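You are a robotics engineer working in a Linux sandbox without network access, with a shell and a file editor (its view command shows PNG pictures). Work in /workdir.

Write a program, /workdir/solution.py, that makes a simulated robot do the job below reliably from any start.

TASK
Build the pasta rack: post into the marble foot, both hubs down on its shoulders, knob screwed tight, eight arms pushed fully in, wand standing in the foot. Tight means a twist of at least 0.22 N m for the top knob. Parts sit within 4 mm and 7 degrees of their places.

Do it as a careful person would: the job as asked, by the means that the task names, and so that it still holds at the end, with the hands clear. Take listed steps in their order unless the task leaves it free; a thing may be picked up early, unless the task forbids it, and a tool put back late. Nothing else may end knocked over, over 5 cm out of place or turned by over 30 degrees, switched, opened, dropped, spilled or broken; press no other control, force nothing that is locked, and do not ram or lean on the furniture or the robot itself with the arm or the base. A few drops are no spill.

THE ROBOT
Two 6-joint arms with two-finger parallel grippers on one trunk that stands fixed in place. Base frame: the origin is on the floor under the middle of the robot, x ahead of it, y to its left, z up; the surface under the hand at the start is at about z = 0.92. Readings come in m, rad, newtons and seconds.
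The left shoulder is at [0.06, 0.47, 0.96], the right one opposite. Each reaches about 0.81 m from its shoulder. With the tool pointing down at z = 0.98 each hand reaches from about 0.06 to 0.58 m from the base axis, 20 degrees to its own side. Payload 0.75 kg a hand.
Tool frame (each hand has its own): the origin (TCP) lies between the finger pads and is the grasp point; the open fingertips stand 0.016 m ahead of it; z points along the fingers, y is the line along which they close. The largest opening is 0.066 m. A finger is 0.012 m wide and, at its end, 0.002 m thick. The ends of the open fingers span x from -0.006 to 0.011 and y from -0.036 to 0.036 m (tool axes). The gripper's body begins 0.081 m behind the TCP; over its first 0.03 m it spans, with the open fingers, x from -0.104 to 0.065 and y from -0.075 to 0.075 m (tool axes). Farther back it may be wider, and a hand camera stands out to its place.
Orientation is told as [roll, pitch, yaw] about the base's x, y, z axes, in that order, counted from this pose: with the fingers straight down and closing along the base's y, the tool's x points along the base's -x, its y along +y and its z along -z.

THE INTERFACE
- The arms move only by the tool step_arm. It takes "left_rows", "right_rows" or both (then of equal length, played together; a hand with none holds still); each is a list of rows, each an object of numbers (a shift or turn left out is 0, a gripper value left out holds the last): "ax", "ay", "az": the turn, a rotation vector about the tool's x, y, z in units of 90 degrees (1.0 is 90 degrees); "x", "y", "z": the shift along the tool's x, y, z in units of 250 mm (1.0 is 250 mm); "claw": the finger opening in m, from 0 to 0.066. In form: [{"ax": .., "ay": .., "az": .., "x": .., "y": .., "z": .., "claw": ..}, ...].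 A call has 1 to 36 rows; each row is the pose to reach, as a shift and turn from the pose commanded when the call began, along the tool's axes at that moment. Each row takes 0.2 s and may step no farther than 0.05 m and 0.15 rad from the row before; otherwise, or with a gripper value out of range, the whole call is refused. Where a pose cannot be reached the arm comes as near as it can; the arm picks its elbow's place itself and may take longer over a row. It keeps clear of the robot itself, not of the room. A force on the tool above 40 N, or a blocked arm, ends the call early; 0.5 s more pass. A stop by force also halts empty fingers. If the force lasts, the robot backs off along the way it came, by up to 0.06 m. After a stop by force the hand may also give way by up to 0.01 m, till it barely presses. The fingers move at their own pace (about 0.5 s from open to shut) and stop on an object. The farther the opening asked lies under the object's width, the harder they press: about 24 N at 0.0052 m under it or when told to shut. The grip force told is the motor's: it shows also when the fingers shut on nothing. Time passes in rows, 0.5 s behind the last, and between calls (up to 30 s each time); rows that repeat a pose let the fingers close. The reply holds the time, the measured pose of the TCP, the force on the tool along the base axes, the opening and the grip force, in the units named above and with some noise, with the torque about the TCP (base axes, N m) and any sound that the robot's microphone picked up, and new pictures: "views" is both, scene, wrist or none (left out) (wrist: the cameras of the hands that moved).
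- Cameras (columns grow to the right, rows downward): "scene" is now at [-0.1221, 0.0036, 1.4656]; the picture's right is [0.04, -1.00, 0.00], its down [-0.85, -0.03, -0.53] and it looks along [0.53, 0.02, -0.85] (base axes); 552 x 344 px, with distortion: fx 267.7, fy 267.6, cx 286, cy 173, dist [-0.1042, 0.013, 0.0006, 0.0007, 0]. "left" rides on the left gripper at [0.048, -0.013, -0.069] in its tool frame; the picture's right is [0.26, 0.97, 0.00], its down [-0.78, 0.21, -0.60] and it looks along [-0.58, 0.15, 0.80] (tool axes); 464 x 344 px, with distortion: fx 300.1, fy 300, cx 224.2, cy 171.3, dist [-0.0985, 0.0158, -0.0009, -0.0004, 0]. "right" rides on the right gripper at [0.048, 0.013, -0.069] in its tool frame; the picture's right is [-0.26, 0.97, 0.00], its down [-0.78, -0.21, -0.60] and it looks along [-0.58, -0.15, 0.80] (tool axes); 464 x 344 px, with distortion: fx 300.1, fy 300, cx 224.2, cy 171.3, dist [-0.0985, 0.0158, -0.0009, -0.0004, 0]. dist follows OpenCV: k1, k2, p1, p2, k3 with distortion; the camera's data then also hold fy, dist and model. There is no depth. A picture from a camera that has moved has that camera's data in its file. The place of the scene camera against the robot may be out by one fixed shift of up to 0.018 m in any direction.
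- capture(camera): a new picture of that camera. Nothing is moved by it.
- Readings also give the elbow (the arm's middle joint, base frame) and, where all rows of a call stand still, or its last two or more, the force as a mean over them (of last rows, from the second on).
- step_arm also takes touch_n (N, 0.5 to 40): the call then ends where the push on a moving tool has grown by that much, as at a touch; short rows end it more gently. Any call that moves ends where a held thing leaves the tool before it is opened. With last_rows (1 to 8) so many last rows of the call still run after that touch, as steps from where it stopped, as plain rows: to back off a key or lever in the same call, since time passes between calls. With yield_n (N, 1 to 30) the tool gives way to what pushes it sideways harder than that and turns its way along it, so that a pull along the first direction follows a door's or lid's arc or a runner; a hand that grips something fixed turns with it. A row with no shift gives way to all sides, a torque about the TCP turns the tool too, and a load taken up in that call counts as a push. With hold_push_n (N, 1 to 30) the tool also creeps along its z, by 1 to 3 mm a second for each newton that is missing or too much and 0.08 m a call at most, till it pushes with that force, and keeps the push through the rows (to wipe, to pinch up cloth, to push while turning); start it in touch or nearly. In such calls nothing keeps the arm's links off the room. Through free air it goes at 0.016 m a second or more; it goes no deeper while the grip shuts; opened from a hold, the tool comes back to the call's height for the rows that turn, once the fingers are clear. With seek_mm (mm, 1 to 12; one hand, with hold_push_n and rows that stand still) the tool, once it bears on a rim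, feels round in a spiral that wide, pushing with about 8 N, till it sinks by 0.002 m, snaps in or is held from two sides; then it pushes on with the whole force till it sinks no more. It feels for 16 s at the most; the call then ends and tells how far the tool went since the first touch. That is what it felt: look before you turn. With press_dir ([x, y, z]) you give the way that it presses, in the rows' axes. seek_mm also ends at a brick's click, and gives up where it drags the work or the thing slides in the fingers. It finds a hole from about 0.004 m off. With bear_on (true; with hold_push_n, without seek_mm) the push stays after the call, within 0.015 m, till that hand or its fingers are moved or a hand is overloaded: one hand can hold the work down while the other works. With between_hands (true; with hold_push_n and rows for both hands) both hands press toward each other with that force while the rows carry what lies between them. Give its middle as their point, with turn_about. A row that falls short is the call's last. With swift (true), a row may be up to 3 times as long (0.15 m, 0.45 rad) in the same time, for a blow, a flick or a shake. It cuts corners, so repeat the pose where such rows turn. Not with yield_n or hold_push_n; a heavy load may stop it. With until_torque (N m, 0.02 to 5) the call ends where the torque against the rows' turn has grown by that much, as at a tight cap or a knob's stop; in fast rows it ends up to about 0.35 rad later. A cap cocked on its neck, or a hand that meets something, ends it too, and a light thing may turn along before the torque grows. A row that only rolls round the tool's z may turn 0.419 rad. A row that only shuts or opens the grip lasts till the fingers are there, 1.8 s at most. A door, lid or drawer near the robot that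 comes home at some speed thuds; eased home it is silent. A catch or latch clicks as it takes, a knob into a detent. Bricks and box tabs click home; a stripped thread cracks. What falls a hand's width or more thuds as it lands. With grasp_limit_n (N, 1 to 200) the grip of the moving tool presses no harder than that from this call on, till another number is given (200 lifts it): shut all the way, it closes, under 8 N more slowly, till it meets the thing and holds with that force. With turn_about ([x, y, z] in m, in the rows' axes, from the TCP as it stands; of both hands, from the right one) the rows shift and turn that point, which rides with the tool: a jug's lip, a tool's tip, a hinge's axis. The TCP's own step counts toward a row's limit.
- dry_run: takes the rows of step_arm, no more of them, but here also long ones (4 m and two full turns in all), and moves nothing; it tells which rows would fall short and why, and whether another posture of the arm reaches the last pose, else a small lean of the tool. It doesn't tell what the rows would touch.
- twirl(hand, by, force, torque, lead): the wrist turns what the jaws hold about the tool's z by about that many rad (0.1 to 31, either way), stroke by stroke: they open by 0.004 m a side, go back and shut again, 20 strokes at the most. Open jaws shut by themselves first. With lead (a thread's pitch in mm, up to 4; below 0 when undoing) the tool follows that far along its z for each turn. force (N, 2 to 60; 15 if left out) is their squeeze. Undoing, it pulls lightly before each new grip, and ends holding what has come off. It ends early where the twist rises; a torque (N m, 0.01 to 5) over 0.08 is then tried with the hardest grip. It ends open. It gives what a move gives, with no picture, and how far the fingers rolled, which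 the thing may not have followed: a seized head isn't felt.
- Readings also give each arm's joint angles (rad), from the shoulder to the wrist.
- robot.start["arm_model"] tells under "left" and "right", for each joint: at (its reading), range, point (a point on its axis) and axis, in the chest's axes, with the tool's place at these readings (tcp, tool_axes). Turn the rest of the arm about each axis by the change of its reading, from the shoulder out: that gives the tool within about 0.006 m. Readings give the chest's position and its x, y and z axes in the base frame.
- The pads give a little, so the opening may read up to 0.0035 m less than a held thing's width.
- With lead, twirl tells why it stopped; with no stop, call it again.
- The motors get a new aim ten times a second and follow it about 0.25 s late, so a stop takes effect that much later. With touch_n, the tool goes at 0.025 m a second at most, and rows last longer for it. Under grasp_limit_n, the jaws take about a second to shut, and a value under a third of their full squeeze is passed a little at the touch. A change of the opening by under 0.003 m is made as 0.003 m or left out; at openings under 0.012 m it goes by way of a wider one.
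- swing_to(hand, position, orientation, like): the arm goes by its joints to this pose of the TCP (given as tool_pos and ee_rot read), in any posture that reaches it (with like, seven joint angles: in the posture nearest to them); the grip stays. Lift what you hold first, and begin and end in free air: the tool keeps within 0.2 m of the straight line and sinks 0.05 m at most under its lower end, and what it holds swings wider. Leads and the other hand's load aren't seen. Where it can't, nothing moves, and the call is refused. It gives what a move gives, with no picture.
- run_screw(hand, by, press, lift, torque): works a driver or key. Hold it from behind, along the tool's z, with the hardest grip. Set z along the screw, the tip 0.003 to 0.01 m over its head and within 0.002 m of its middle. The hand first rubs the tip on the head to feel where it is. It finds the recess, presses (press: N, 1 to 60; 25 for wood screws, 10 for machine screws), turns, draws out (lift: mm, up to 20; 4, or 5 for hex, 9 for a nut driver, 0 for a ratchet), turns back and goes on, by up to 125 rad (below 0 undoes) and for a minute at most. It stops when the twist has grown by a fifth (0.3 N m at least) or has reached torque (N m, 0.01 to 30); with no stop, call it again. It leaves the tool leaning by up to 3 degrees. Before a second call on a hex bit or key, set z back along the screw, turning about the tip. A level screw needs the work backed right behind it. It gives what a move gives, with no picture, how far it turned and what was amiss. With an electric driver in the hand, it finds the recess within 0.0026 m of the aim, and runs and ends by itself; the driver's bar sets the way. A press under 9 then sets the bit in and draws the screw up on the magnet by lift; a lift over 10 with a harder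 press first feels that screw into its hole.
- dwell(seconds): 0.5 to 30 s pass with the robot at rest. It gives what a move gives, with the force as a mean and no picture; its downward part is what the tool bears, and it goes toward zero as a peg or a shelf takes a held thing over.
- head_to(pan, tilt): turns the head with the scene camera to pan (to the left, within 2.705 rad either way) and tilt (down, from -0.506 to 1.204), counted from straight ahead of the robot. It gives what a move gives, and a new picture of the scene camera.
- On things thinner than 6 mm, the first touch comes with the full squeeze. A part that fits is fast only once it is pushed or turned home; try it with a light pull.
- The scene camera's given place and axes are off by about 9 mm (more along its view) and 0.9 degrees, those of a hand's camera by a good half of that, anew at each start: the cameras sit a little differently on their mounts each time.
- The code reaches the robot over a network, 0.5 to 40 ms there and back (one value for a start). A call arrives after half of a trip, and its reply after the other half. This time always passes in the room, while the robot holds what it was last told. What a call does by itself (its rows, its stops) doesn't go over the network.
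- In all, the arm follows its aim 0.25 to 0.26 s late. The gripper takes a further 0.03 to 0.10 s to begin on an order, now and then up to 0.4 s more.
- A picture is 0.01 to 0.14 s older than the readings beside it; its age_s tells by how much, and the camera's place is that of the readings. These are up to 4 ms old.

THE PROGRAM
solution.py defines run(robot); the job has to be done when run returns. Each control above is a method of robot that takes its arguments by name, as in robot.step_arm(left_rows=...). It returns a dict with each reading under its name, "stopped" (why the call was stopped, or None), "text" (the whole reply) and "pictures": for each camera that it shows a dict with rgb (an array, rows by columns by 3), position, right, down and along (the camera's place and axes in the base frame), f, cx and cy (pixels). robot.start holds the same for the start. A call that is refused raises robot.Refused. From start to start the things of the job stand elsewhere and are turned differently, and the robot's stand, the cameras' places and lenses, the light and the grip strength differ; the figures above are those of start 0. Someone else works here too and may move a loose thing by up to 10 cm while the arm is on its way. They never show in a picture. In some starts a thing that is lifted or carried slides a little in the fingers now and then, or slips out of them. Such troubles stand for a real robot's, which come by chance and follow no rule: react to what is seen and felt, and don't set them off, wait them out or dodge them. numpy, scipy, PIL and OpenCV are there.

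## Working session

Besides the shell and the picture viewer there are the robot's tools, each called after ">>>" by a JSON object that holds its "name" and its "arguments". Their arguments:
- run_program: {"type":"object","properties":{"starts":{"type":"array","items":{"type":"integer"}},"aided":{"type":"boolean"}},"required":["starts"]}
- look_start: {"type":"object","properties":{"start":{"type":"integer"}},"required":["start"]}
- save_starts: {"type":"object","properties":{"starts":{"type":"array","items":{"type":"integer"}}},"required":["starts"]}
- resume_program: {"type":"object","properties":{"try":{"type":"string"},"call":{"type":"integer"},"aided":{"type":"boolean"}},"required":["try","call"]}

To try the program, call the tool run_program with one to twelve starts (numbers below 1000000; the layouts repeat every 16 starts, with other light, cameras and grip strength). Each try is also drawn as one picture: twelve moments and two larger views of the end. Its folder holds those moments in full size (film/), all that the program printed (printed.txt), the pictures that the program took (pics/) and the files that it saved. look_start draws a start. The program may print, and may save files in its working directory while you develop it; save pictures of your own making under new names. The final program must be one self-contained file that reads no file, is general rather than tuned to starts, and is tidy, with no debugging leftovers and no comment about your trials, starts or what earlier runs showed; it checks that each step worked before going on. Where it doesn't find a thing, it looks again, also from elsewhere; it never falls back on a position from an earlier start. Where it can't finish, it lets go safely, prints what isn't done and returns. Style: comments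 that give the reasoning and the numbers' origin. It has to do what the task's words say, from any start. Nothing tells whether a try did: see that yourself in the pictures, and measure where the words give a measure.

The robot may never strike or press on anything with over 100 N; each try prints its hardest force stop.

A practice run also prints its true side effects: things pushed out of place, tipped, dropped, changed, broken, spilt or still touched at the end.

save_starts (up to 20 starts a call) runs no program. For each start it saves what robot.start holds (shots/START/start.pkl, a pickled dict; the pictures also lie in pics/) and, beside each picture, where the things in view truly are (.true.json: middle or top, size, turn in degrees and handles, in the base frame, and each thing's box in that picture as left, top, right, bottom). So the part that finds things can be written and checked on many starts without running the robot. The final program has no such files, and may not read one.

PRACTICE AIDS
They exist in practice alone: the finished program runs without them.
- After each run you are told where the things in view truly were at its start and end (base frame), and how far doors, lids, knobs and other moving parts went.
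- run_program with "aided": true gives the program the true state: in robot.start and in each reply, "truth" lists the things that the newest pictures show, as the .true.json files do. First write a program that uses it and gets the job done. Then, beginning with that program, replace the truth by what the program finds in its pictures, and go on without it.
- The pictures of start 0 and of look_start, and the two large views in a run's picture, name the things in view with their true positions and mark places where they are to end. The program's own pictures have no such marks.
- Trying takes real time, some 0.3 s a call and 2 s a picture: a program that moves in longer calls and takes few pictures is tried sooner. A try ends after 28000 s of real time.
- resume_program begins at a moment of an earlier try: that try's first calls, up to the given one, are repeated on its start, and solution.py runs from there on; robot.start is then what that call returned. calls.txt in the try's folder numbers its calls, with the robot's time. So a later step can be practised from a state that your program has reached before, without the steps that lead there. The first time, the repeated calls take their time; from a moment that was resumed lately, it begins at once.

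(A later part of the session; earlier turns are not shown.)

```bash
cd /workdir; cat src/j_fitting.py src/k_screwing.py src/h_parts.py
```

```text
# ---------------------------------------------------------------------------------------------
# Putting a held part in its seat.
# ---------------------------------------------------------------------------------------------

class Fitting:
    def __init__(self, hands, part, seat, choice):
        self.hands, self.motion, self.part, self.seat, self.choice = hands, hands.motion, part, seat, choice
        self.arm, self.eye = choice.arm, hands.other(choice.arm)
        # Which way round it goes in.
        self.like = part.alike[norm(twist_between(self.base() @ part.alike, choice.tool @ part.local())[:, 3:]).argmin()]

    def base(self):
        return self.seat.parent.pose() @ self.seat.local

    def tool(self, height):
        """The tool's pose with the part this far out of its seat."""
        return self.base() @ pose(height * UP) @ self.like @ inverse(self.part.local())

    def error(self):
        """The part's pose against its seat, as a twist about the end that goes in first."""
        mouth = pose(self.seat.mouth)
        return twist_between(self.base() @ mouth, self.part.pose() @ inverse(self.like) @ mouth)

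    def height(self):
        return self.error()[2]

    def tip(self):
        return carry(self.part.local() @ inverse(self.like), self.seat.mouth)

    def insert(self):
        self.stage()
        try:
            for gate in self.seat.gates:
                self.enter(gate)
            self.push_home()
        except Stuck:
            self.withdraw()
            raise

    def stage(self):
        """Bring the part before its seat, and keep the rest of its way free of the other arm."""
        hands, arm, part = self.hands, self.arm, self.part
        passing = np.array([self.choice.q] + [hands.posture(arm, self.choice.tool @ T, self.choice.q) for T in (np.eye(4), BACK)])
        hands.make_room(arm, passing)
        hands.go(arm, self.choice.q)
        hands.check_held(arm, part)
        hands.glance()
        hands.kept_free = [arm_boxes(arm, q, arm.opening) for q in passing] + [boxes_of(part.shape, self.base())]
        part.loosen(3)      # it may have slid in the fingers on the way
        self.watch(1.5 * MM)

    def watch(self, enough):
        things, point = (self.part, self.seat.parent), carry(self.base(), self.seat.mouth + self.height() * UP)
        for knocks in (3, 9):
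            seen = self.hands.watch(self.eye, *things, point, enough, knocks=(0, knocks))
            if len(seen) == 2 and self.hands.eyes.doubt(self.hands.eyes.doubt_between(*things, point)) < enough + 0.6 * MM:
                return
        self.hands.check_held(self.arm, self.part)
        raise Lost(self.seat.parent if self.part in seen else self.part)

    def enter(self, gate):
        """Get the part well past the rim of a hole. Where it catches, back off and look anew."""
        inside = max(gate - 8 * MM, 0)
        for _ in range(4):
            if self.height() < gate + 5 * MM or self.creep(gate + 5 * MM, 0.01):
                if norm(self.error()[:2]) > 1.2 * MM:
                    self.line_up(gate + 4 * MM)
                self.watch(0.65 * MM)
                self.line_up(gate + 3 * MM)
                if self.creep(inside, 2.5 * MM) and self.height_in_picture() < gate - 4 * MM:
                    return
            self.line_up(self.height() + 8 * MM)
            self.part.loosen(1)
            self.seat.parent.loosen(1)
        raise Stuck(f'the {self.part.name} does not go in')

    def line_up(self, height):
        for count in range(8):
            error = self.error()
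            if norm(error[:2]) < (0.4 + 0.03 * count) * MM and norm(error[3:]) < 0.8 * DEG and abs(error[2] - height) < 1.5 * MM:
                return
            self.motion.glide(self.arm, self.tool(height), hold=1)

    def creep(self, goal, step):
        """Go down to a height in steps, mending the line on the way. Gives whether it got there."""
        height = self.height()
        while height > goal:
            height = max(height - step, goal)
            for _ in range(3):
                self.motion.glide(self.arm, self.tool(height), 0.004, hold=1, learn=0.3)
                if norm(self.error()[:2]) < 0.9 * MM:
                    break
            # In free air the soft arm trails its aim by under 3 mm.
            if self.height() > height + 4.5 * MM:
                return False
        return True

    def height_in_picture(self):
        """The post leans by 2.5 degrees at a touch, which the arm cannot feel, and stands up again
        when let go. So a picture has to tell how far in the part is; it is then forgotten."""
        eyes, things = self.hands.eyes, [self.seat.parent, self.part]
        take_back = eyes.remember()
        self.hands.kit.post.loosen(2 * (self.hands.kit.post.seat is not None))
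        self.part.loosen(0.5)
        eyes.look(self.eye, things)
        height = self.height()
        take_back()
        return height

    def push_home(self):
        """The arm is a spring of 0.75 N/mm, so aiming past the seat pushes with up to 9 N. At a
        rod, the post's lean takes up 9 mm of that, and the foot would tip at 5 N."""
        self.creep(0, 5 * MM if self.height() < 0.02 else 0.01)
        for past in (4, 8, 12):
            self.motion.glide(self.arm, self.tool(-past * MM), 0.003, hold=1, learn=0)
            height = self.height_in_picture()
            if height < 1.5 * MM:
                break
        if height > 4 * MM:
            raise Stuck(f'the {self.part.name} stops {height / MM:.0f} mm short')
        # Ease off, but not quite: the arm may overshoot by 2 mm and would draw the part out again.
        self.motion.glide(self.arm, self.tool(-2.5 * MM), 0.003, learn=0)

    def withdraw(self):
        if self.part.parent is self.arm:
            self.motion.glide(self.arm, self.tool(self.seat.gates[0] + 0.02), 0.005, learn=0)

    def release(self):
        self.part.lodge(self.seat, 0, 2 * MM)
        self.hands.let_go(self.arm)
        self.hands.kept_free = []
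# ---------------------------------------------------------------------------------------------
# Screwing the knob on. No hand reaches over the post's top, so it is turned from the side, in
# strokes: the hand swings round the post, opens and swings back.
# ---------------------------------------------------------------------------------------------

class Screwing:
    STEP = 4 * DEG
    PITCH = 1 * MM
    # The task asks for 0.22 N m. The twist is read to some 0.05 N m; the pads slip at about 0.35.
    ASKED, TIGHT = 0.22, 0.35
    GRIPS = grips(32, 48, [((0, 0, 27), 4, slanted(a), (0, 1, 0), 0) for a in (50, 60, 70, 80)])

    def __init__(self, hands):
        self.hands, self.motion, self.knob = hands, hands.motion, hands.kit.knob
        self.height = min(twist_between(self.knob.seat.local, self.knob.local())[2], 0)
        arcs = [(arm, grip, *self.arc(arm, grip)) for arm in hands.arms for grip in self.GRIPS.poses]
        self.arm, self.grip, self.angles, self.postures = max(arcs, key=lambda arc: len(arc[2]) * (1 + hands.whim * hands.random.normal()))
        if len(self.angles) < 6:
            raise Stuck('neither hand can swing round the knob')

    def axis(self):
        return self.knob.seat.parent.pose() @ self.knob.seat.local

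    def tool(self, angles, press=0.0):
        return self.axis() @ pose((self.height - press) * UP) @ turn('z', angles) @ self.grip

    def arc(self, arm, grip):
        """The longest clockwise swing with this grip: the angles, and the postures along it."""
        angles = -np.arange(0, 2 * np.pi, self.STEP)
        space = self.hands.space(arm, self.GRIPS.opening, (), without=[self.knob], alone=True)
        tools = self.axis() @ turn('z', angles) @ grip
        q = np.array([arm.solve(shifted(tools, height * UP)) for height in (-(THREAD + 2) * MM, 2 * MM)])
        fine = (arm.ease(q) > 0.08).all(0)
        fine[fine] = space.gaps(q[0][fine], fine=3) > 0.012
        best = [], []
        for first, wrist in zip(*np.nonzero(fine & (arm.ease(arm.solve(tools @ BACK)) > 0))):
            order = (first + np.arange(30)) % len(angles)
            steady = fine[order, wrist] & (abs(np.diff(q[0, order, wrist], axis=0, prepend=q[0, order[:1], wrist])).max(1) < 0.25)
            count = np.append(steady, False).argmin()
            if count > len(best[0]):
                best = angles[first] - self.STEP * np.arange(count), q[0, order[:count], wrist]
        return best

    def swing(self, angles, press=0.0, **options):
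        path = [self.arm.q]
        for T in self.tool(angles, press):
            path.append(self.hands.posture(self.arm, T, path[-1]))
        self.motion.follow(self.arm, path[1:], **options)

    def swing_back(self, index):
        self.swing(np.append(self.angles[index:0:-2], self.angles[0]), hold=1)
        self.motion.settle(self.arm, self.tool(self.angles[0]), 1.2 * MM, tries=3)

    def idle_twists(self):
        """What the joints' friction makes the twist read at each angle, with the fingers open."""
        twists = [0.0]
        for k in range(1, len(self.angles)):
            self.swing(self.angles[k:k + 1], learn=0)
            twists.append(self.arm.moment[2])
        self.swing_back(len(self.angles) - 1)
        return twists

    def stroke(self, idle):
        """Gives the most twist that was felt, and the angle at which the knob held firm (or None)."""
        arm, index, twists = self.arm, 0, [0.0]
        self.motion.fingers(arm, 0.0, 4)
        width, firm = arm.width, False
        if abs(width + 1.5 * MM - self.GRIPS.width) > 3 * MM:
            raise Stuck(f'the fingers shut to {width / MM:.0f} mm, not on the knob')
        while index < len(self.angles) - 1 and not firm:
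            ahead = self.angles[index + 1:][:4 if twists[-1] < 0.15 else 1]
            self.swing(ahead, 1.5 * MM, learn=0)
            index += len(ahead)
            twists.append(arm.moment[2] - idle[index])
            # A knob that holds against the pads rolls out between them, so the grip narrows.
            firm = twists[-1] > self.TIGHT or arm.width < width - 1.5 * MM
        self.twists = twists
        self.motion.fingers(arm, self.GRIPS.opening)
        self.height = max(self.height - self.PITCH * index * self.STEP / (2 * np.pi), -THREAD * MM)
        self.swing_back(index)
        return max(twists), index * self.STEP if firm else None

    def tighten(self):
        """Turn till the knob holds firm in two strokes running, the second time at once."""
        hands, arm = self.hands, self.arm
        hands.make_room(arm, self.postures, self.GRIPS.opening)
        hands.go(arm, hands.posture(arm, self.tool(self.angles[0]) @ BACK, self.postures[0]), self.GRIPS.opening)
        hands.sighted(arm, self.knob)
        arm.opening = self.GRIPS.opening
        self.motion.glide(arm, self.tool(self.angles[0]))
        self.swing_back(0)
        idle, felt = self.idle_twists(), []
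        for _ in range(int(1.5 * THREAD * MM / self.PITCH * 2 * np.pi / np.ptp(self.angles)) + 4):
            twist, firm = self.stroke(idle)
            felt = felt + [twist] if firm else []
            if len(felt) > 1 and firm < 45 * DEG and max(felt) > self.ASKED + 0.05:
                hands.let_go(arm)
                return max(felt)
        hands.let_go(arm)
        raise Stuck('the knob does not come tight')
# ---------------------------------------------------------------------------------------------
# The parts: how each lies, how it can be gripped, which of its poses look alike, where it belongs.
# ---------------------------------------------------------------------------------------------

# Tool poses in the part's frame, what each costs, the part's width there and the opening to come with.
Grips = namedtuple('Grips', 'poses costs width opening')
# A part goes in along its seat's -z, its mouth first. Gates: how far above the seat it meets a hole.
Seat = namedtuple('Seat', 'parent local gates mouth')
FLIP = turn('x', np.pi)


def grips(width, opening, choices):
    """Choices: (a point between the pads in mm, how far that is ahead of the TCP, the fingers'
    direction, the line of closing, the cost). Each is taken with the hand either way round."""
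    poses = [pose(np.array(point) * MM - ahead * MM * unit(along), axes_along(along, way * np.cross(closing, along)))
             for point, ahead, along, closing, _ in choices for way in (1, -1)]
    return Grips(np.array(poses), np.repeat([choice[-1] for choice in choices], 2), width * MM, opening * MM)


def slanted(degrees):
    """A direction in the x-z plane that is this far from straight down."""
    return np.array([np.sin(degrees * DEG), 0, -np.cos(degrees * DEG)])


class Part(Thing):
    def __init__(self, belief, name, shape, stuff, tilts, alike=spins(1), grips_=(), middle=0):
        """Tilts: the angles (degrees) from upright at which it can lie, the usual one first."""
        super().__init__(belief, name, shape)
        self.stuff, self.alike, self.grips, self.middle = stuff, alike, grips_, middle * MM * UP
        lying = [turn('y', tilt * DEG) @ pose(-self.middle) for tilt in tilts]
        self.restings = [shifted(T, (TABLE - shape.corners(T)[..., 2].min()) * UP) for T in lying]
        self.seat, self.home = None, False      # the seat it is in, and whether it was seen to be fully in

    def centre(self):
        return carry(self.pose(), self.middle)

    def lay(self, T, knocks, askew=0):
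        """Note that it lies at T, where it can only shift and turn level. Askew: by how many mm it
        may be propped up on something."""
        level, size = pose(self.middle, T[:3, :3].T), max(self.shape.halves.max(), 0.02)
        play = spread((1, 1, 0.002), (0.002, 0.002, 0.06 / size))
        propped = spread((0, 0, askew), (0.04 * askew / size, 0.04 * askew / size, 0))
        self.put(None, T, norm(np.c_[play * knocks, propped, spread(0.15, 0.1)]), play, level)
        self.seat, self.home = None, False

    def lodge(self, seat, height, doubt):
        """Note that it is in a seat, this far short of home. It can rock about the hole's rim."""
        rim = pose(seat.mouth + min(seat.gates[-1], TENON * MM) * UP)
        self.put(seat.parent, seat.local @ pose(height * UP), spread((0.4, 0.4, doubt / MM), (1, 1, 2)),
                 spread((0.1, 0.1, 0.1), (0.5, 0.5, 0.5)), rim)
        self.seat, self.home = seat, False

    def lose(self):
        self.parent, self.anchor, self.seat, self.home = None, None, None, False


def make_post(belief):
    # It balances 140 mm above the tenon's end.
    choices = [((-2, 0, z), 4, slanted(a), (0, 1, 0), abs(z - 130) / 150) for z in (105, 130, 155) for a in range(45, 136, 15)]
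    return Part(belief, 'post', post_shape(), 'pale', [90], spins(4), [grips(26, 44, choices)], 164)


def make_hub(belief, stuff, hole, keep_off):
    """Off the table it can only be taken across its sides. But the post's top is too far away for
    fingers that point down, so it goes on held by its rim, keep_off mm clear of its middle."""
    sides = [((x, 0, 4), 3, slanted(a), (0, 1, 0), 0) for x in (-14, 0) for a in (0, 15, 30, 45)]
    rims = [(-(keep_off + more) * turn('z', a * DEG)[:3, 0], 16, turn('z', a * DEG)[:3, 0], UP, abs(a) / 300)
            for a, more in ((0, 0), (20, 3), (-20, 3), (45, 6))]
    return Part(belief, stuff + ' hub', hub_shape(hole), stuff, [0, 90], np.concatenate([spins(4), spins(4) @ FLIP]),
                [grips(HUB, 66, sides), grips(HUB_TOP, 42, rims)])


def make_knob(belief):
    """The post's top is mostly only reached with fingers 65 degrees or more from straight down, at which
    the hand would hit the table. So it is first stood on the foot, which takes 45 degrees."""
    choices = [((0, 0, 27), 4, slanted(a), (0, 1, 0), max(45 - a, 0) / 40) for a in (0, 15, 30, 45, 58, 66, 74, 81, 90)]
    return Part(belief, 'knob', knob_shape(), 'dark', [0, 85, 180], spins(24), [grips(32, 50, choices)], 19)


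# A stick that lies on the bare table leaves the fingertips room to pass its middle by 3 mm only.
FINGERTIPS = [((0, 0, z), 13, slanted(90), (0, 1, 0), 0.8) for z in (-25, 0, 25)]


def make_rod(belief, name):
    choices = [((0, 0, z), 5, slanted(a), (0, 1, 0), 0) for z in (-52, -18, 0, 18, 52) for a in (30, 45, 60, 75, 90)]
    choices += FINGERTIPS
    return Part(belief, name, rod_shape(), 'pale', [90], np.concatenate([spins(16), spins(16) @ FLIP]), [grips(10, 22, choices)])


def make_wand(belief):
    choices = [((0, 0, z), 5, slanted(a), (0, 1, 0), 0) for z in (-45, -10, 8, 26) for a in range(45, 136, 15)]
    choices += FINGERTIPS
    return Part(belief, 'wand', wand_shape(), 'red', [90], spins(16), [grips(10, 22, choices)])


class Kit:
    """All the parts. The task's "arms" are called rods here, to tell them from the robot's."""

    def __init__(self, belief):
        self.foot = Part(belief, 'foot', foot_shape(), 'marble', [0])
        self.rest = Part(belief, 'rest', rest_shape(), None, [0])
        self.post, self.knob, self.wand = make_post(belief), make_knob(belief), make_wand(belief)
        self.pale, self.dark = make_hub(belief, 'pale', 21, 17), make_hub(belief, 'dark', 14.2, 14)
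        self.rods = [make_rod(belief, f'rod {k + 1}') for k in range(8)]
        self.parts = [self.foot, self.post, self.rest, self.wand, *self.rods, self.pale, self.dark, self.knob]
        # Nine notches, 33 mm apart; the wand lies in the last, by its shaft.
        self.notches = pose([(0, 33 * (4 - k) * MM, 20.7 * MM) for k in range(9)]) @ turn('y', np.pi / 2)
        for part, notch in zip(self.rods + [self.wand], self.notches):
            part.put(self.rest, notch @ pose(-8 * MM * UP * (part is self.wand)), spread((0.3, 0.4, 1.5), 0.3), spread((0.2, 0.3, 1), 0.2))

        def at(x, y, z):
            return pose(np.array([x, y, z]) * MM)
        under_hub, sunk = -HUB_TOP / 2 * MM * UP, 28
        self.seats = {
            self.post: Seat(self.foot, at(0, 0, FOOT_TOP - TENON), [TENON * MM], np.zeros(3)),
            self.pale: Seat(self.post, at(0, 0, SHOULDERS[0] + HUB_TOP / 2),
                            [(z - SHOULDERS[0]) * MM for z in (STUD_TIP, POST_TOP, SHOULDERS[1])], under_hub),
            self.dark: Seat(self.post, at(0, 0, SHOULDERS[1] + HUB_TOP / 2) @ turn('z', 45 * DEG),
                            [(z - SHOULDERS[1]) * MM for z in (STUD_TIP, POST_TOP)], under_hub),
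            self.knob: Seat(self.post, at(0, 0, SHOULDERS[1] + HUB_TOP + THREAD), [7 * MM], np.zeros(3)),
            self.wand: Seat(self.foot, at(*WAND_HOLE, FOOT_TOP - sunk + WAND / 2), [sunk * MM], -WAND / 2 * MM * UP)}
        self.holes = [Seat(hub, T @ at((HUB + ROD) / 2 - 19.3, 0, 0) @ turn('y', np.pi / 2), [19.3 * MM], -ROD / 2 * MM * UP)
                      for hub in (self.pale, self.dark) for T in spins(4)]

    def perches(self, part):
        """Where a part can be gripped from lower down than on the table: (on what, its poses there)."""
        if part is self.knob and self.foot.known:
            return self.foot, self.foot.pose() @ spins(24) @ pose((0.055, 0, FOOT_TOP * MM))
        if part in self.rods + [self.wand] and self.rest.known:
            return self.rest, self.rest.pose() @ np.concatenate([self.notches, self.notches @ FLIP]) @ pose(-8 * MM * UP * (part is self.wand))
        return None, np.zeros((0, 4, 4))
```

```bash
cd /workdir; cat src/c_belief.py src/d_space.py src/e_motion.py
```

```text
# ---------------------------------------------------------------------------------------------
# What the robot believes. The arms are several degrees off their readings, so their errors, the
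# cameras' mounts and the places of all parts are estimated together, in one Kalman filter.
# ---------------------------------------------------------------------------------------------

class Belief:
    def __init__(self):
        self.mean, self.cov = np.zeros(0), np.zeros((0, 0))

    def enrol(self, sigmas):
        slot = slice(len(self.mean), len(self.mean) + len(sigmas))
        self.mean = np.pad(self.mean, (0, len(sigmas)))
        self.cov = np.pad(self.cov, (0, len(sigmas)))
        self.fade(slot, 0.0, np.diag(np.square(sigmas)))
        return slot

    def fade(self, slot, keep, doubt):
        """Keep this share of what is known of a slot, and add new doubt."""
        self.mean[slot] *= keep
        self.cov[slot] *= keep
        self.cov[:, slot] *= keep
        self.cov[slot, slot] += doubt


class Thing:
    """A part. Its pose is held in its parent's frame: a hand, another part or (None) the room."""

    def __init__(self, belief, name, shape):
        self.belief, self.name, self.shape = belief, name, shape
        self.slot = belief.enrol(np.zeros(6))
        self.parent = self.anchor = self.play = None

    @property
    def known(self):
        return self.anchor is not None and getattr(self.parent, 'known', True)

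    def put(self, parent, local, doubt, play=np.zeros(6), frame=np.eye(4)):
        """Doubt: how well this pose is known. Play: how a small knock moves it. Both are standard
        deviations in a frame that is given in the thing's own."""
        self.parent, self.anchor = parent, local
        doubt, self.play = (adjoint(frame) @ np.diag(s ** 2) @ adjoint(frame).T for s in (doubt, play))
        self.belief.fade(self.slot, 0.0, doubt)

    def loosen(self, knocks):
        self.belief.fade(self.slot, 1.0, knocks ** 2 * self.play)

    def local(self):
        return twisted(self.anchor, self.belief.mean[self.slot])

    def pose(self):
        return self.parent.pose() @ self.local() if self.parent else self.local()

    def jacobian(self):
        """How its pose follows the belief, as twists in the base frame."""
        J = self.parent.jacobian() if self.parent else np.zeros((6, len(self.belief.mean)))
        J[:, self.slot] += adjoint(self.pose())
        return J


# The chain of either arm, from robot.start["arm_model"]; the right is the left's mirror image.
# The readings have a seventh joint, the third, that never moves.
SIDES = {'left': -1, 'right': 1}
MOVING = [0, 1, 3, 4, 5, 6]
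ELBOW, FORE, HAND = np.array([0.059549, 0, 0.3]), 0.3, 0.1997
ELBOW_KINK = np.arctan2(ELBOW[0], ELBOW[2])
# The joints' ranges less 0.05 rad for their lag; the elbow also stays 0.13 rad short of straight.
LOWEST = np.array([-3.0, -1.76, ELBOW_KINK + 0.13, -3.0, -1.78, -3.0])
HIGHEST = np.array([3.0, 1.17, 3.05, 3.0, 2.15, 3.0])
FINGERS_DOWN = np.diag([-1.0, 1.0, -1.0])
WIDE_OPEN = 0.066


def links(side, q):
    """The frames behind each of the six joints, from the shoulder; the last is the tool's."""
    q = np.moveaxis(np.asarray(q, float), -1, 0)
    waist = turn('z', side * q[0])
    upper = waist @ turn('y', q[1])
    fore = upper @ pose(ELBOW) @ turn('y', q[2])
    rolled = fore @ pose(FORE * UP) @ turn('z', side * q[3])
    bent = rolled @ turn('y', q[4])
    return waist, upper, fore, rolled, bent, bent @ turn('z', side * q[5]) @ pose(HAND * UP)


def postures(side, T):
    """The two sets of joint angles (elbow up, wrist either way) for a tool pose, or NaN."""
    wrist = T[..., :3, 3] - HAND * T[..., :3, 2]
    out, upper = norm(wrist[..., :2]), norm(ELBOW)
    fold = ((wrist ** 2).sum(-1) - upper ** 2 - FORE ** 2) / (2 * upper * FORE)
    fold = np.arccos(np.where(abs(fold) < 1, fold, np.nan))
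    lean = np.arctan2(out, wrist[..., 2]) - np.arctan2(FORE * np.sin(fold), upper + FORE * np.cos(fold))
    M = inverse(turn('z', heading(wrist)) @ turn('y', lean + fold)) @ T
    return np.stack([np.stack([
        side * heading(wrist), lean - ELBOW_KINK, fold + ELBOW_KINK,
        side * np.arctan2(way * M[..., 1, 2], way * M[..., 0, 2]),
        way * np.arccos(np.clip(M[..., 2, 2], -1, 1)),
        side * np.arctan2(way * M[..., 2, 1], -way * M[..., 2, 0])], -1) for way in (1, -1)], -2)


def joint_twists(side, frames):
    """What a turn of each joint does, as twists in the frames' outer frame."""
    axes = np.array([f[:3, k] * (side if k == 2 else 1) for f, k in zip(frames, (2, 1, 1, 2, 1, 2))])
    return np.c_[np.cross([f[:3, 3] for f in frames], axes), axes].T


class Arm:
    # What is left over after joint offsets and the shoulder's place: it changes with the posture.
    SLOP = spread(0.45, 0.1)
    # The cameras' nominal places on the grippers, as the readings give them.
    MOUNTS = {'left': pose((0.04813, -0.01279, -0.06997), rot_exp([-0.54348, -0.41855, 1.26322])),
              'right': pose((0.04801, 0.01254, -0.06979), rot_exp([-0.44817, -0.58284, 1.75862]))}

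    def __init__(self, belief, name):
        self.belief, self.name, self.side = belief, name, SIDES[name]
        self.shoulder = pose((0.06, -0.47 * self.side, 0.96))
        self.offsets = belief.enrol(np.array([1.2, 1.0, 1.2, 3.0, 3.0, 3.5]) * DEG)
        self.base = belief.enrol(spread(5, (0.45, 0.45, 0)))
        self.slop = belief.enrol(self.SLOP)
        self.mount = belief.enrol(spread((3.5, 4, 7), 0.45))
        self.fingers = Thing(belief, 'fingers', None)
        self.fingers.put(self, np.eye(4), spread(0.05, 0.02))
        self.q = self.aim = self.width = self.grip = self.force = self.moment = None
        self.claw = self.opening = self.held_width = WIDE_OPEN

    def read(self, reply):
        """Take up new readings. The told TCP is finer than the told joints, so it refines them."""
        told = {key[len(self.name) + 1:]: value for key, value in reply.items() if key.startswith(self.name + '_')}
        q = np.array(told['joint angles'])[MOVING]
        frames = [self.shoulder @ f for f in links(self.side, q)]
        tool = pose(told['tool_pos'], Rotation.from_euler('xyz', told['ee_rot']).as_matrix() @ FINGERS_DOWN)
        weight = 1 / spread(0.08, 0.04)
        J = adjoint(inverse(frames[-1])) @ joint_twists(self.side, frames) * weight[:, None]
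        q += np.linalg.solve(J.T @ J + np.eye(6) / 0.0006 ** 2, J.T @ (weight * twist_between(frames[-1], tool)))
        if self.q is not None:
            keep = np.exp(-norm(q - self.q) / 1.5)
            self.belief.fade(self.slop, keep, np.diag(self.SLOP ** 2) * (1 - keep ** 2))
        self.q, self.width, self.grip = q, told['gripper_width'], told['finger_force']
        self.force, self.moment = np.array(told.get('mean force', told['wrist_force'])), np.array(told['moment'])
        self.fingers.shape = fingers_shape(self.width)

    def true_base(self):
        return twisted(self.shoulder, self.belief.mean[self.base])

    def frames(self, q):
        base = self.true_base()
        return [base @ f for f in links(self.side, q + self.belief.mean[self.offsets])]

    def pose(self, q=None):
        """Where the tool truly is at these readings."""
        return twisted(self.frames(self.q if q is None else q)[-1], self.belief.mean[self.slop])

    def jacobian(self, q=None):
        frames = self.frames(self.q if q is None else q)
        J = np.zeros((6, len(self.belief.mean)))
        J[:, self.offsets] = joint_twists(self.side, frames)
        J[:, self.base] = adjoint(self.shoulder)
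        J[:, self.slop] = adjoint(frames[-1])
        return J

    def lens(self):
        return twisted(self.MOUNTS[self.name], self.belief.mean[self.mount])

    def solve(self, T):
        """The two readings at which the tool truly is at T; NaN for one that is out of range."""
        slop = twisted(np.eye(4), self.belief.mean[self.slop])
        q = wrap(postures(self.side, inverse(self.true_base()) @ T @ inverse(slop)) - self.belief.mean[self.offsets])
        return np.where(((q > LOWEST) & (q < HIGHEST)).all(-1, keepdims=True), q, np.nan)

    def solve_near(self, T, q):
        """The reading for T in the posture of q, or NaN."""
        both = self.solve(T)
        gaps = np.nan_to_num(abs(both - q[..., None, :]).max(-1), nan=9.0)
        best = np.take_along_axis(both, gaps.argmin(-1)[..., None, None], -2)[..., 0, :]
        return np.where(gaps.min(-1)[..., None] < 1.4, best, np.nan)

    def ease(self, q):
        """How far (rad) a posture is from joint stops and from a straight wrist or elbow."""
        true = q + self.belief.mean[self.offsets]
        return np.nan_to_num(np.min([(q - LOWEST).min(-1), (HIGHEST - q).min(-1), true[..., 2] - LOWEST[2],
                                     abs(true[..., 4]) - 0.15, abs(q[..., 4]) - 0.15], 0), nan=-1.0)
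# ---------------------------------------------------------------------------------------------
# Free space. Everything is a set of boxes, and ways are planned in joint space.
# ---------------------------------------------------------------------------------------------

class Stuck(Exception):
    """A step didn't work; the caller may look again and try anew."""


FAR = 0.04      # gaps are only worked out up to this
# Besides the worktop and the robot's own stand: the kitchen's things stand behind the parts, a
# row of low ones first, then jugs and machines. Their zones are kept free as a whole.
WORKTOP = Shape().box((200, -1200, 0), (1500, 1200, 920))
ROOM = Shape().box((-400, -700, 0), (200, 700, 890)).box((-400, -130, 0), (0, 130, 1700))
ROOM.box((690, -900, 0), (1500, 900, 1400)).box((540, -900, 0), (700, -230, 1090))
BACK_ROW = Shape().box((550, -230, 0), (700, 900, 990))
PLINTH = Shape().box((-170, -90, -80), (90, 90, 45))


def boxes_of(shape, T):
    return T[..., None, :, :] @ shape.boxes, shape.halves


def joined(sets):
    return np.concatenate([s[0] for s in sets], -3), np.concatenate([s[1] for s in sets])


def gaps_between(moving, others):
    """For each of n placings of a set of boxes, its least gap to the other boxes.

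    The gap is the widest separation along the 15 axes that can part two boxes."""
    (A, half_a), (B, half_b) = moving, others
    B = np.broadcast_to(B, (len(A),) + B.shape[-3:])
    reach_a, reach_b = (np.einsum('nkij,kj->nki', abs(T[..., :3, :3]), h) for T, h in ((A, half_a), (B, half_b)))
    apart = abs(A[:, :, None, :3, 3] - B[:, None, :, :3, 3]) - reach_a[:, :, None] - reach_b[:, None]
    n, i, j = np.nonzero((apart < FAR).all(-1))
    D = inverse(A[n, i]) @ B[n, j]
    own, their = np.broadcast_to(np.eye(3), (len(n), 3, 3)), np.swapaxes(D[:, :3, :3], 1, 2)
    axes = unit(np.concatenate([own, their, np.cross(own[:, :, None], their[:, None]).reshape(-1, 9, 3)], 1))
    gap = (abs(axes @ D[:, :3, 3:]) - abs(axes) @ half_a[i, :, None]
           - abs(axes @ D[:, :3, :3]) @ half_b[j, :, None])[..., 0]
    least = np.full(len(A), FAR)
    np.minimum.at(least, n, np.where(norm(axes) > 0.5, gap, -1.0).max(1))
    return least


def hand_boxes(tool, width):
    """The gripper's body and its fingers, as two sets."""
    return boxes_of(GRIPPER, tool), boxes_of(fingers_shape(width), tool)


def arm_boxes(arm, q, width):
    frames = arm.frames(q)
    return joined([boxes_of(UPPER_ARM, frames[1]), boxes_of(FOREARM, frames[2]), *hand_boxes(frames[-1], width)])


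class Space:
    """What one arm may bump into, with the fingers this wide and these (shape, pose) loads."""

    def __init__(self, arm, obstacles, width, loads=(), touched=()):
        self.arm, self.width, self.loads = arm, width, loads
        self.obstacles = joined(obstacles)
        self.touched = joined(touched) if touched else None     # these only fingers and load may touch
        self.plinth = boxes_of(PLINTH, arm.shoulder)

    def gaps(self, q, fine=1):
        """The least gap at each posture; that of fingers and load counts fine times."""
        frames = self.arm.frames(np.atleast_2d(q))
        body, fingers = hand_boxes(frames[-1], self.width)
        upper, fore = boxes_of(UPPER_ARM, frames[1]), boxes_of(FOREARM, frames[2])
        loads = [boxes_of(shape, frames[-1] @ T) for shape, T in self.loads]
        hand = joined([body, fingers] + loads)
        gaps = [gaps_between(joined([upper, fore, body]), self.obstacles),
                gaps_between(joined([fingers] + loads), self.obstacles) * fine,
                gaps_between(hand, self.plinth), gaps_between(hand, upper)]
        if loads:
            gaps.append(gaps_between(joined(loads), fore))
        if self.touched:
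            gaps.append(gaps_between(joined([upper, fore, body]), self.touched))
        return np.min(gaps, 0)

    def route(self, start, goal, margin, random):
        """Joint angles to go by, from start to goal (RRT-connect, then shortcuts), or None."""
        ends = np.array([start, goal])
        at_ends = np.minimum(self.gaps(ends) - 1.5 * MM, margin)

        def free(a, b):
            q = np.linspace(a, b, int(abs(b - a) @ SWEEP / 0.012) + 2)
            # Near its ends a way may be as tight as they are.
            from_ends = abs(q[:, None] - ends) @ SWEEP
            needed = np.minimum(margin, (at_ends + 0.1 * np.maximum(from_ends - 0.03, 0)).min(1))
            return all((self.gaps(q[part]) >= needed[part]).all()
                       for part in (slice(2, None, 5), np.arange(len(q)) % 5 != 2) if len(q[part]))

        if free(start, goal):
            return [start, goal]
        trees = [([start], [None]), ([goal], [None])]
        for attempt in range(900):
            (nodes, parents), (others, _) = trees[attempt % 2], trees[1 - attempt % 2]
            wish = np.clip(start + random.random() * (goal - start) + random.normal(size=6) * ROAM, LOWEST, HIGHEST)
            near = int((abs(nodes - wish) @ SWEEP).argmin())
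            new = nodes[near] + (wish - nodes[near]) * min(1, random.uniform(0.05, 0.4) / (abs(wish - nodes[near]) @ SWEEP))
            if not free(nodes[near], new):
                continue
            nodes.append(new)
            parents.append(near)
            meet = int((abs(others - new) @ SWEEP).argmin())
            if free(new, others[meet]):
                way = []
                for (nodes, parents), k in zip(trees, (len(nodes) - 1, meet)[::1 - 2 * (attempt % 2)]):
                    way.reverse()
                    while k is not None:
                        way.append(nodes[k])
                        k = parents[k]
                return self.shortened(way, free)
        return None

    @staticmethod
    def shortened(way, free):
        short, k = [way[0]], 0
        while k < len(way) - 1:
            k = next(j for j in range(len(way) - 1, k, -1) if j == k + 1 or free(way[k], way[j]))
            short.append(way[k])
        for _ in range(3):
            for k in range(1, len(short) - 1):
                nearer = short[k] + 0.35 * ((short[k - 1] + short[k + 1]) / 2 - short[k])
                if free(short[k - 1], nearer) and free(nearer, short[k + 1]):
                    short[k] = nearer
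        return short


SWEEP = np.array([0.6, 0.6, 0.45, 0.2, 0.22, 0.12])     # m that the hand sweeps per rad of each joint
ROAM = np.array([0.4, 0.5, 0.5, 0.8, 0.8, 0.8])
# ---------------------------------------------------------------------------------------------
# Moving. A joint stands still while its aim moves within a band of friction, and trails the aim
# by that band's edge. So every aim is set ahead by the edge, and the edges are learnt as it goes.
# ---------------------------------------------------------------------------------------------

class Motion:
    BAND = np.array([0.002, 0.013, 0.007, 0.002, 0.004, 0.002])     # half its width, in rad
    STILL = 0.00015 / SWEEP

    def __init__(self, robot, arms):
        self.robot, self.arms = robot, arms
        self.reply = None
        self.edges = {arm: np.zeros((2, 6)) for arm in arms}        # learnt, going up and down
        self.ways = {arm: np.zeros(6) for arm in arms}
        self.take(robot.start)

    def take(self, reply):
        self.reply = reply
        for arm in self.arms:
            arm.read(reply)

    def lag(self, arm, q, ways):
        """Reading minus aim for joints that have last moved these ways (1, -1 or 0: not known)."""
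        _, _, fore, rolled, _, tool = links(arm.side, q)
        out = [float(f[:3, 3] @ turn('z', arm.side * q[0])[:3, 0]) for f in (fore, rolled, tool)]
        sag = np.array([0, 0.02 * out[0] + 0.02 * out[1] + 0.012 * out[2], 0.0065, 0, 0, 0])
        up, down = self.edges[arm]
        return sag - ways * self.BAND + (up + down) / 2 + ways * (up - down) / 2

    def told_pose(self, arm, q):
        return arm.shoulder @ links(arm.side, q)[-1]

    def sync(self, arm):
        """Make the aim known again: swing_to is the one call that takes it outright."""
        aim = np.clip(arm.q - self.lag(arm, arm.q, np.zeros(6)), LOWEST, HIGHEST)
        T = self.told_pose(arm, aim)
        angles = Rotation.from_matrix(T[:3, :3] @ FINGERS_DOWN).as_euler('xyz')
        try:
            self.take(self.robot.swing_to(hand=arm.name, position=T[:3, 3].tolist(), orientation=angles.tolist(),
                                          like=np.insert(aim, 2, 0.0).tolist()))
        except self.robot.Refused:
            aim = arm.q.copy()      # which is where a stop leaves it
        arm.aim, self.ways[arm] = aim, np.zeros(6)

    def play(self, arm, aims, **options):
        """Send joint aims as rows, split to stay under 0.05 m and 0.15 rad a row and 36 a call."""
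        rows = [arm.aim]
        for aim in aims:
            step = twist_between(self.told_pose(arm, rows[-1]), self.told_pose(arm, aim))
            count = int(max(norm(step[:3]) / 0.04, norm(step[3:]) / 0.125, abs(aim - rows[-1]).max() / 0.16)) + 1
            rows += list(np.linspace(rows[-1], aim, count + 1)[1:])
        views = options.pop('views', 'none')
        for first in range(1, len(rows), 36):
            batch = np.array(rows[first:first + 36])
            steps = twist_between(self.told_pose(arm, arm.aim), self.told_pose(arm, batch))
            steps /= [0.25] * 3 + [np.pi / 2] * 3
            sent = [dict(zip(('x', 'y', 'z', 'ax', 'ay', 'az'), step.tolist()), claw=arm.claw) for step in steps]
            self.take(self.robot.step_arm(**{arm.name + '_rows': sent}, **options,
                                          views=views if first + 36 >= len(rows) else 'none'))
            arm.aim = batch[-1]
            short = any(key.startswith(arm.name + ' hand') for key in self.reply)
            if self.reply['stopped'] or short or abs(arm.q - arm.aim).max() > 0.3:
                arm.aim, self.ways[arm] = None, np.zeros(6)
                raise Stuck(f'the {arm.name} arm was stopped: {self.reply["stopped"] or "out of reach"}')

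    def follow(self, arm, path, hold=0, learn=0.6, **options):
        """Lead the joints through these readings, one row each, then hold still for some rows."""
        if arm.aim is None:
            self.sync(arm)
        at, aim, ways, aims = arm.q, arm.aim, self.ways[arm], []
        for q in path:
            moves = abs(q - at) > self.STILL
            ways = np.where(moves, np.sign(q - at), ways)
            aim, at = np.where(moves, q - self.lag(arm, q, ways), aim), np.where(moves, q, at)
            aims.append(aim)
        moved, travel = at != arm.q, norm(at - arm.q)
        self.play(arm, aims + [aim] * hold, **options)
        self.ways[arm] = ways
        surprise = np.where(moved, arm.q - aim - self.lag(arm, arm.q, ways), 0) * learn
        # After a long way the sag has changed, which moves both edges; else only the one in use.
        shared = min(travel / 0.5, 0.7)
        self.edges[arm] += surprise * np.array([np.where(ways > 0, 1, shared), np.where(ways < 0, 1, shared)])
        self.edges[arm] = np.clip(self.edges[arm], -0.025, 0.025)

    def travel(self, arm, way, **options):
        """Go along a planned way, with a halt at each corner so that it isn't cut."""
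        path = []
        for a, b in zip(way, way[1:]):
            tools = self.told_pose(arm, np.linspace(a, b, 9))
            steps = twist_between(tools[:-1], tools[1:])
            count = int(8 * max(norm(steps[:, :3]).max() / 0.036, norm(steps[:, 3:]).max() / 0.115)) + 2
            path += [a + (b - a) * t for t in np.r_[0.3, 1:count, count - 0.3, count, count] / count]
        self.follow(arm, path, **options)

    def line(self, arm, goal, step):
        """Readings along the straight way to a true pose, in steps (m) of at most this length."""
        start = arm.pose()
        whole = twist_between(start, goal)
        count = int(max(norm(whole[:3]), 0.2 * norm(whole[3:])) / step) + 1
        path = [arm.q]
        for T in twisted(start, np.arange(1, count + 1)[:, None] / count * whole):
            path.append(arm.solve_near(T, path[-1]))
        if np.isnan(path).any():
            raise Stuck(f'the {arm.name} arm cannot go straight to its goal')
        return path[1:]

    def glide(self, arm, goal, step=0.012, **options):
        self.follow(arm, self.line(arm, goal, step), **options)

    def miss(self, arm, goal, point=(0, 0, 0)):
        """How far a point that rides with the tool is from its goal; 1 degree counts as 1.5 mm."""
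        tool = arm.pose()
        return max(norm(carry(tool, point) - carry(goal, point)), norm(twist_between(tool, goal)[3:]) * 1.5 * MM / DEG)

    def settle(self, arm, goal, within=0.4 * MM, point=(0, 0, 0), tries=5):
        for _ in range(tries):
            if self.miss(arm, goal, point) < within:
                break
            self.glide(arm, goal, hold=1)

    def fingers(self, arm, width, rows=3, **options):
        if arm.aim is None:
            self.sync(arm)
        arm.claw = float(np.clip(width, 0, WIDE_OPEN))
        self.play(arm, [arm.aim] * rows, **options)
```

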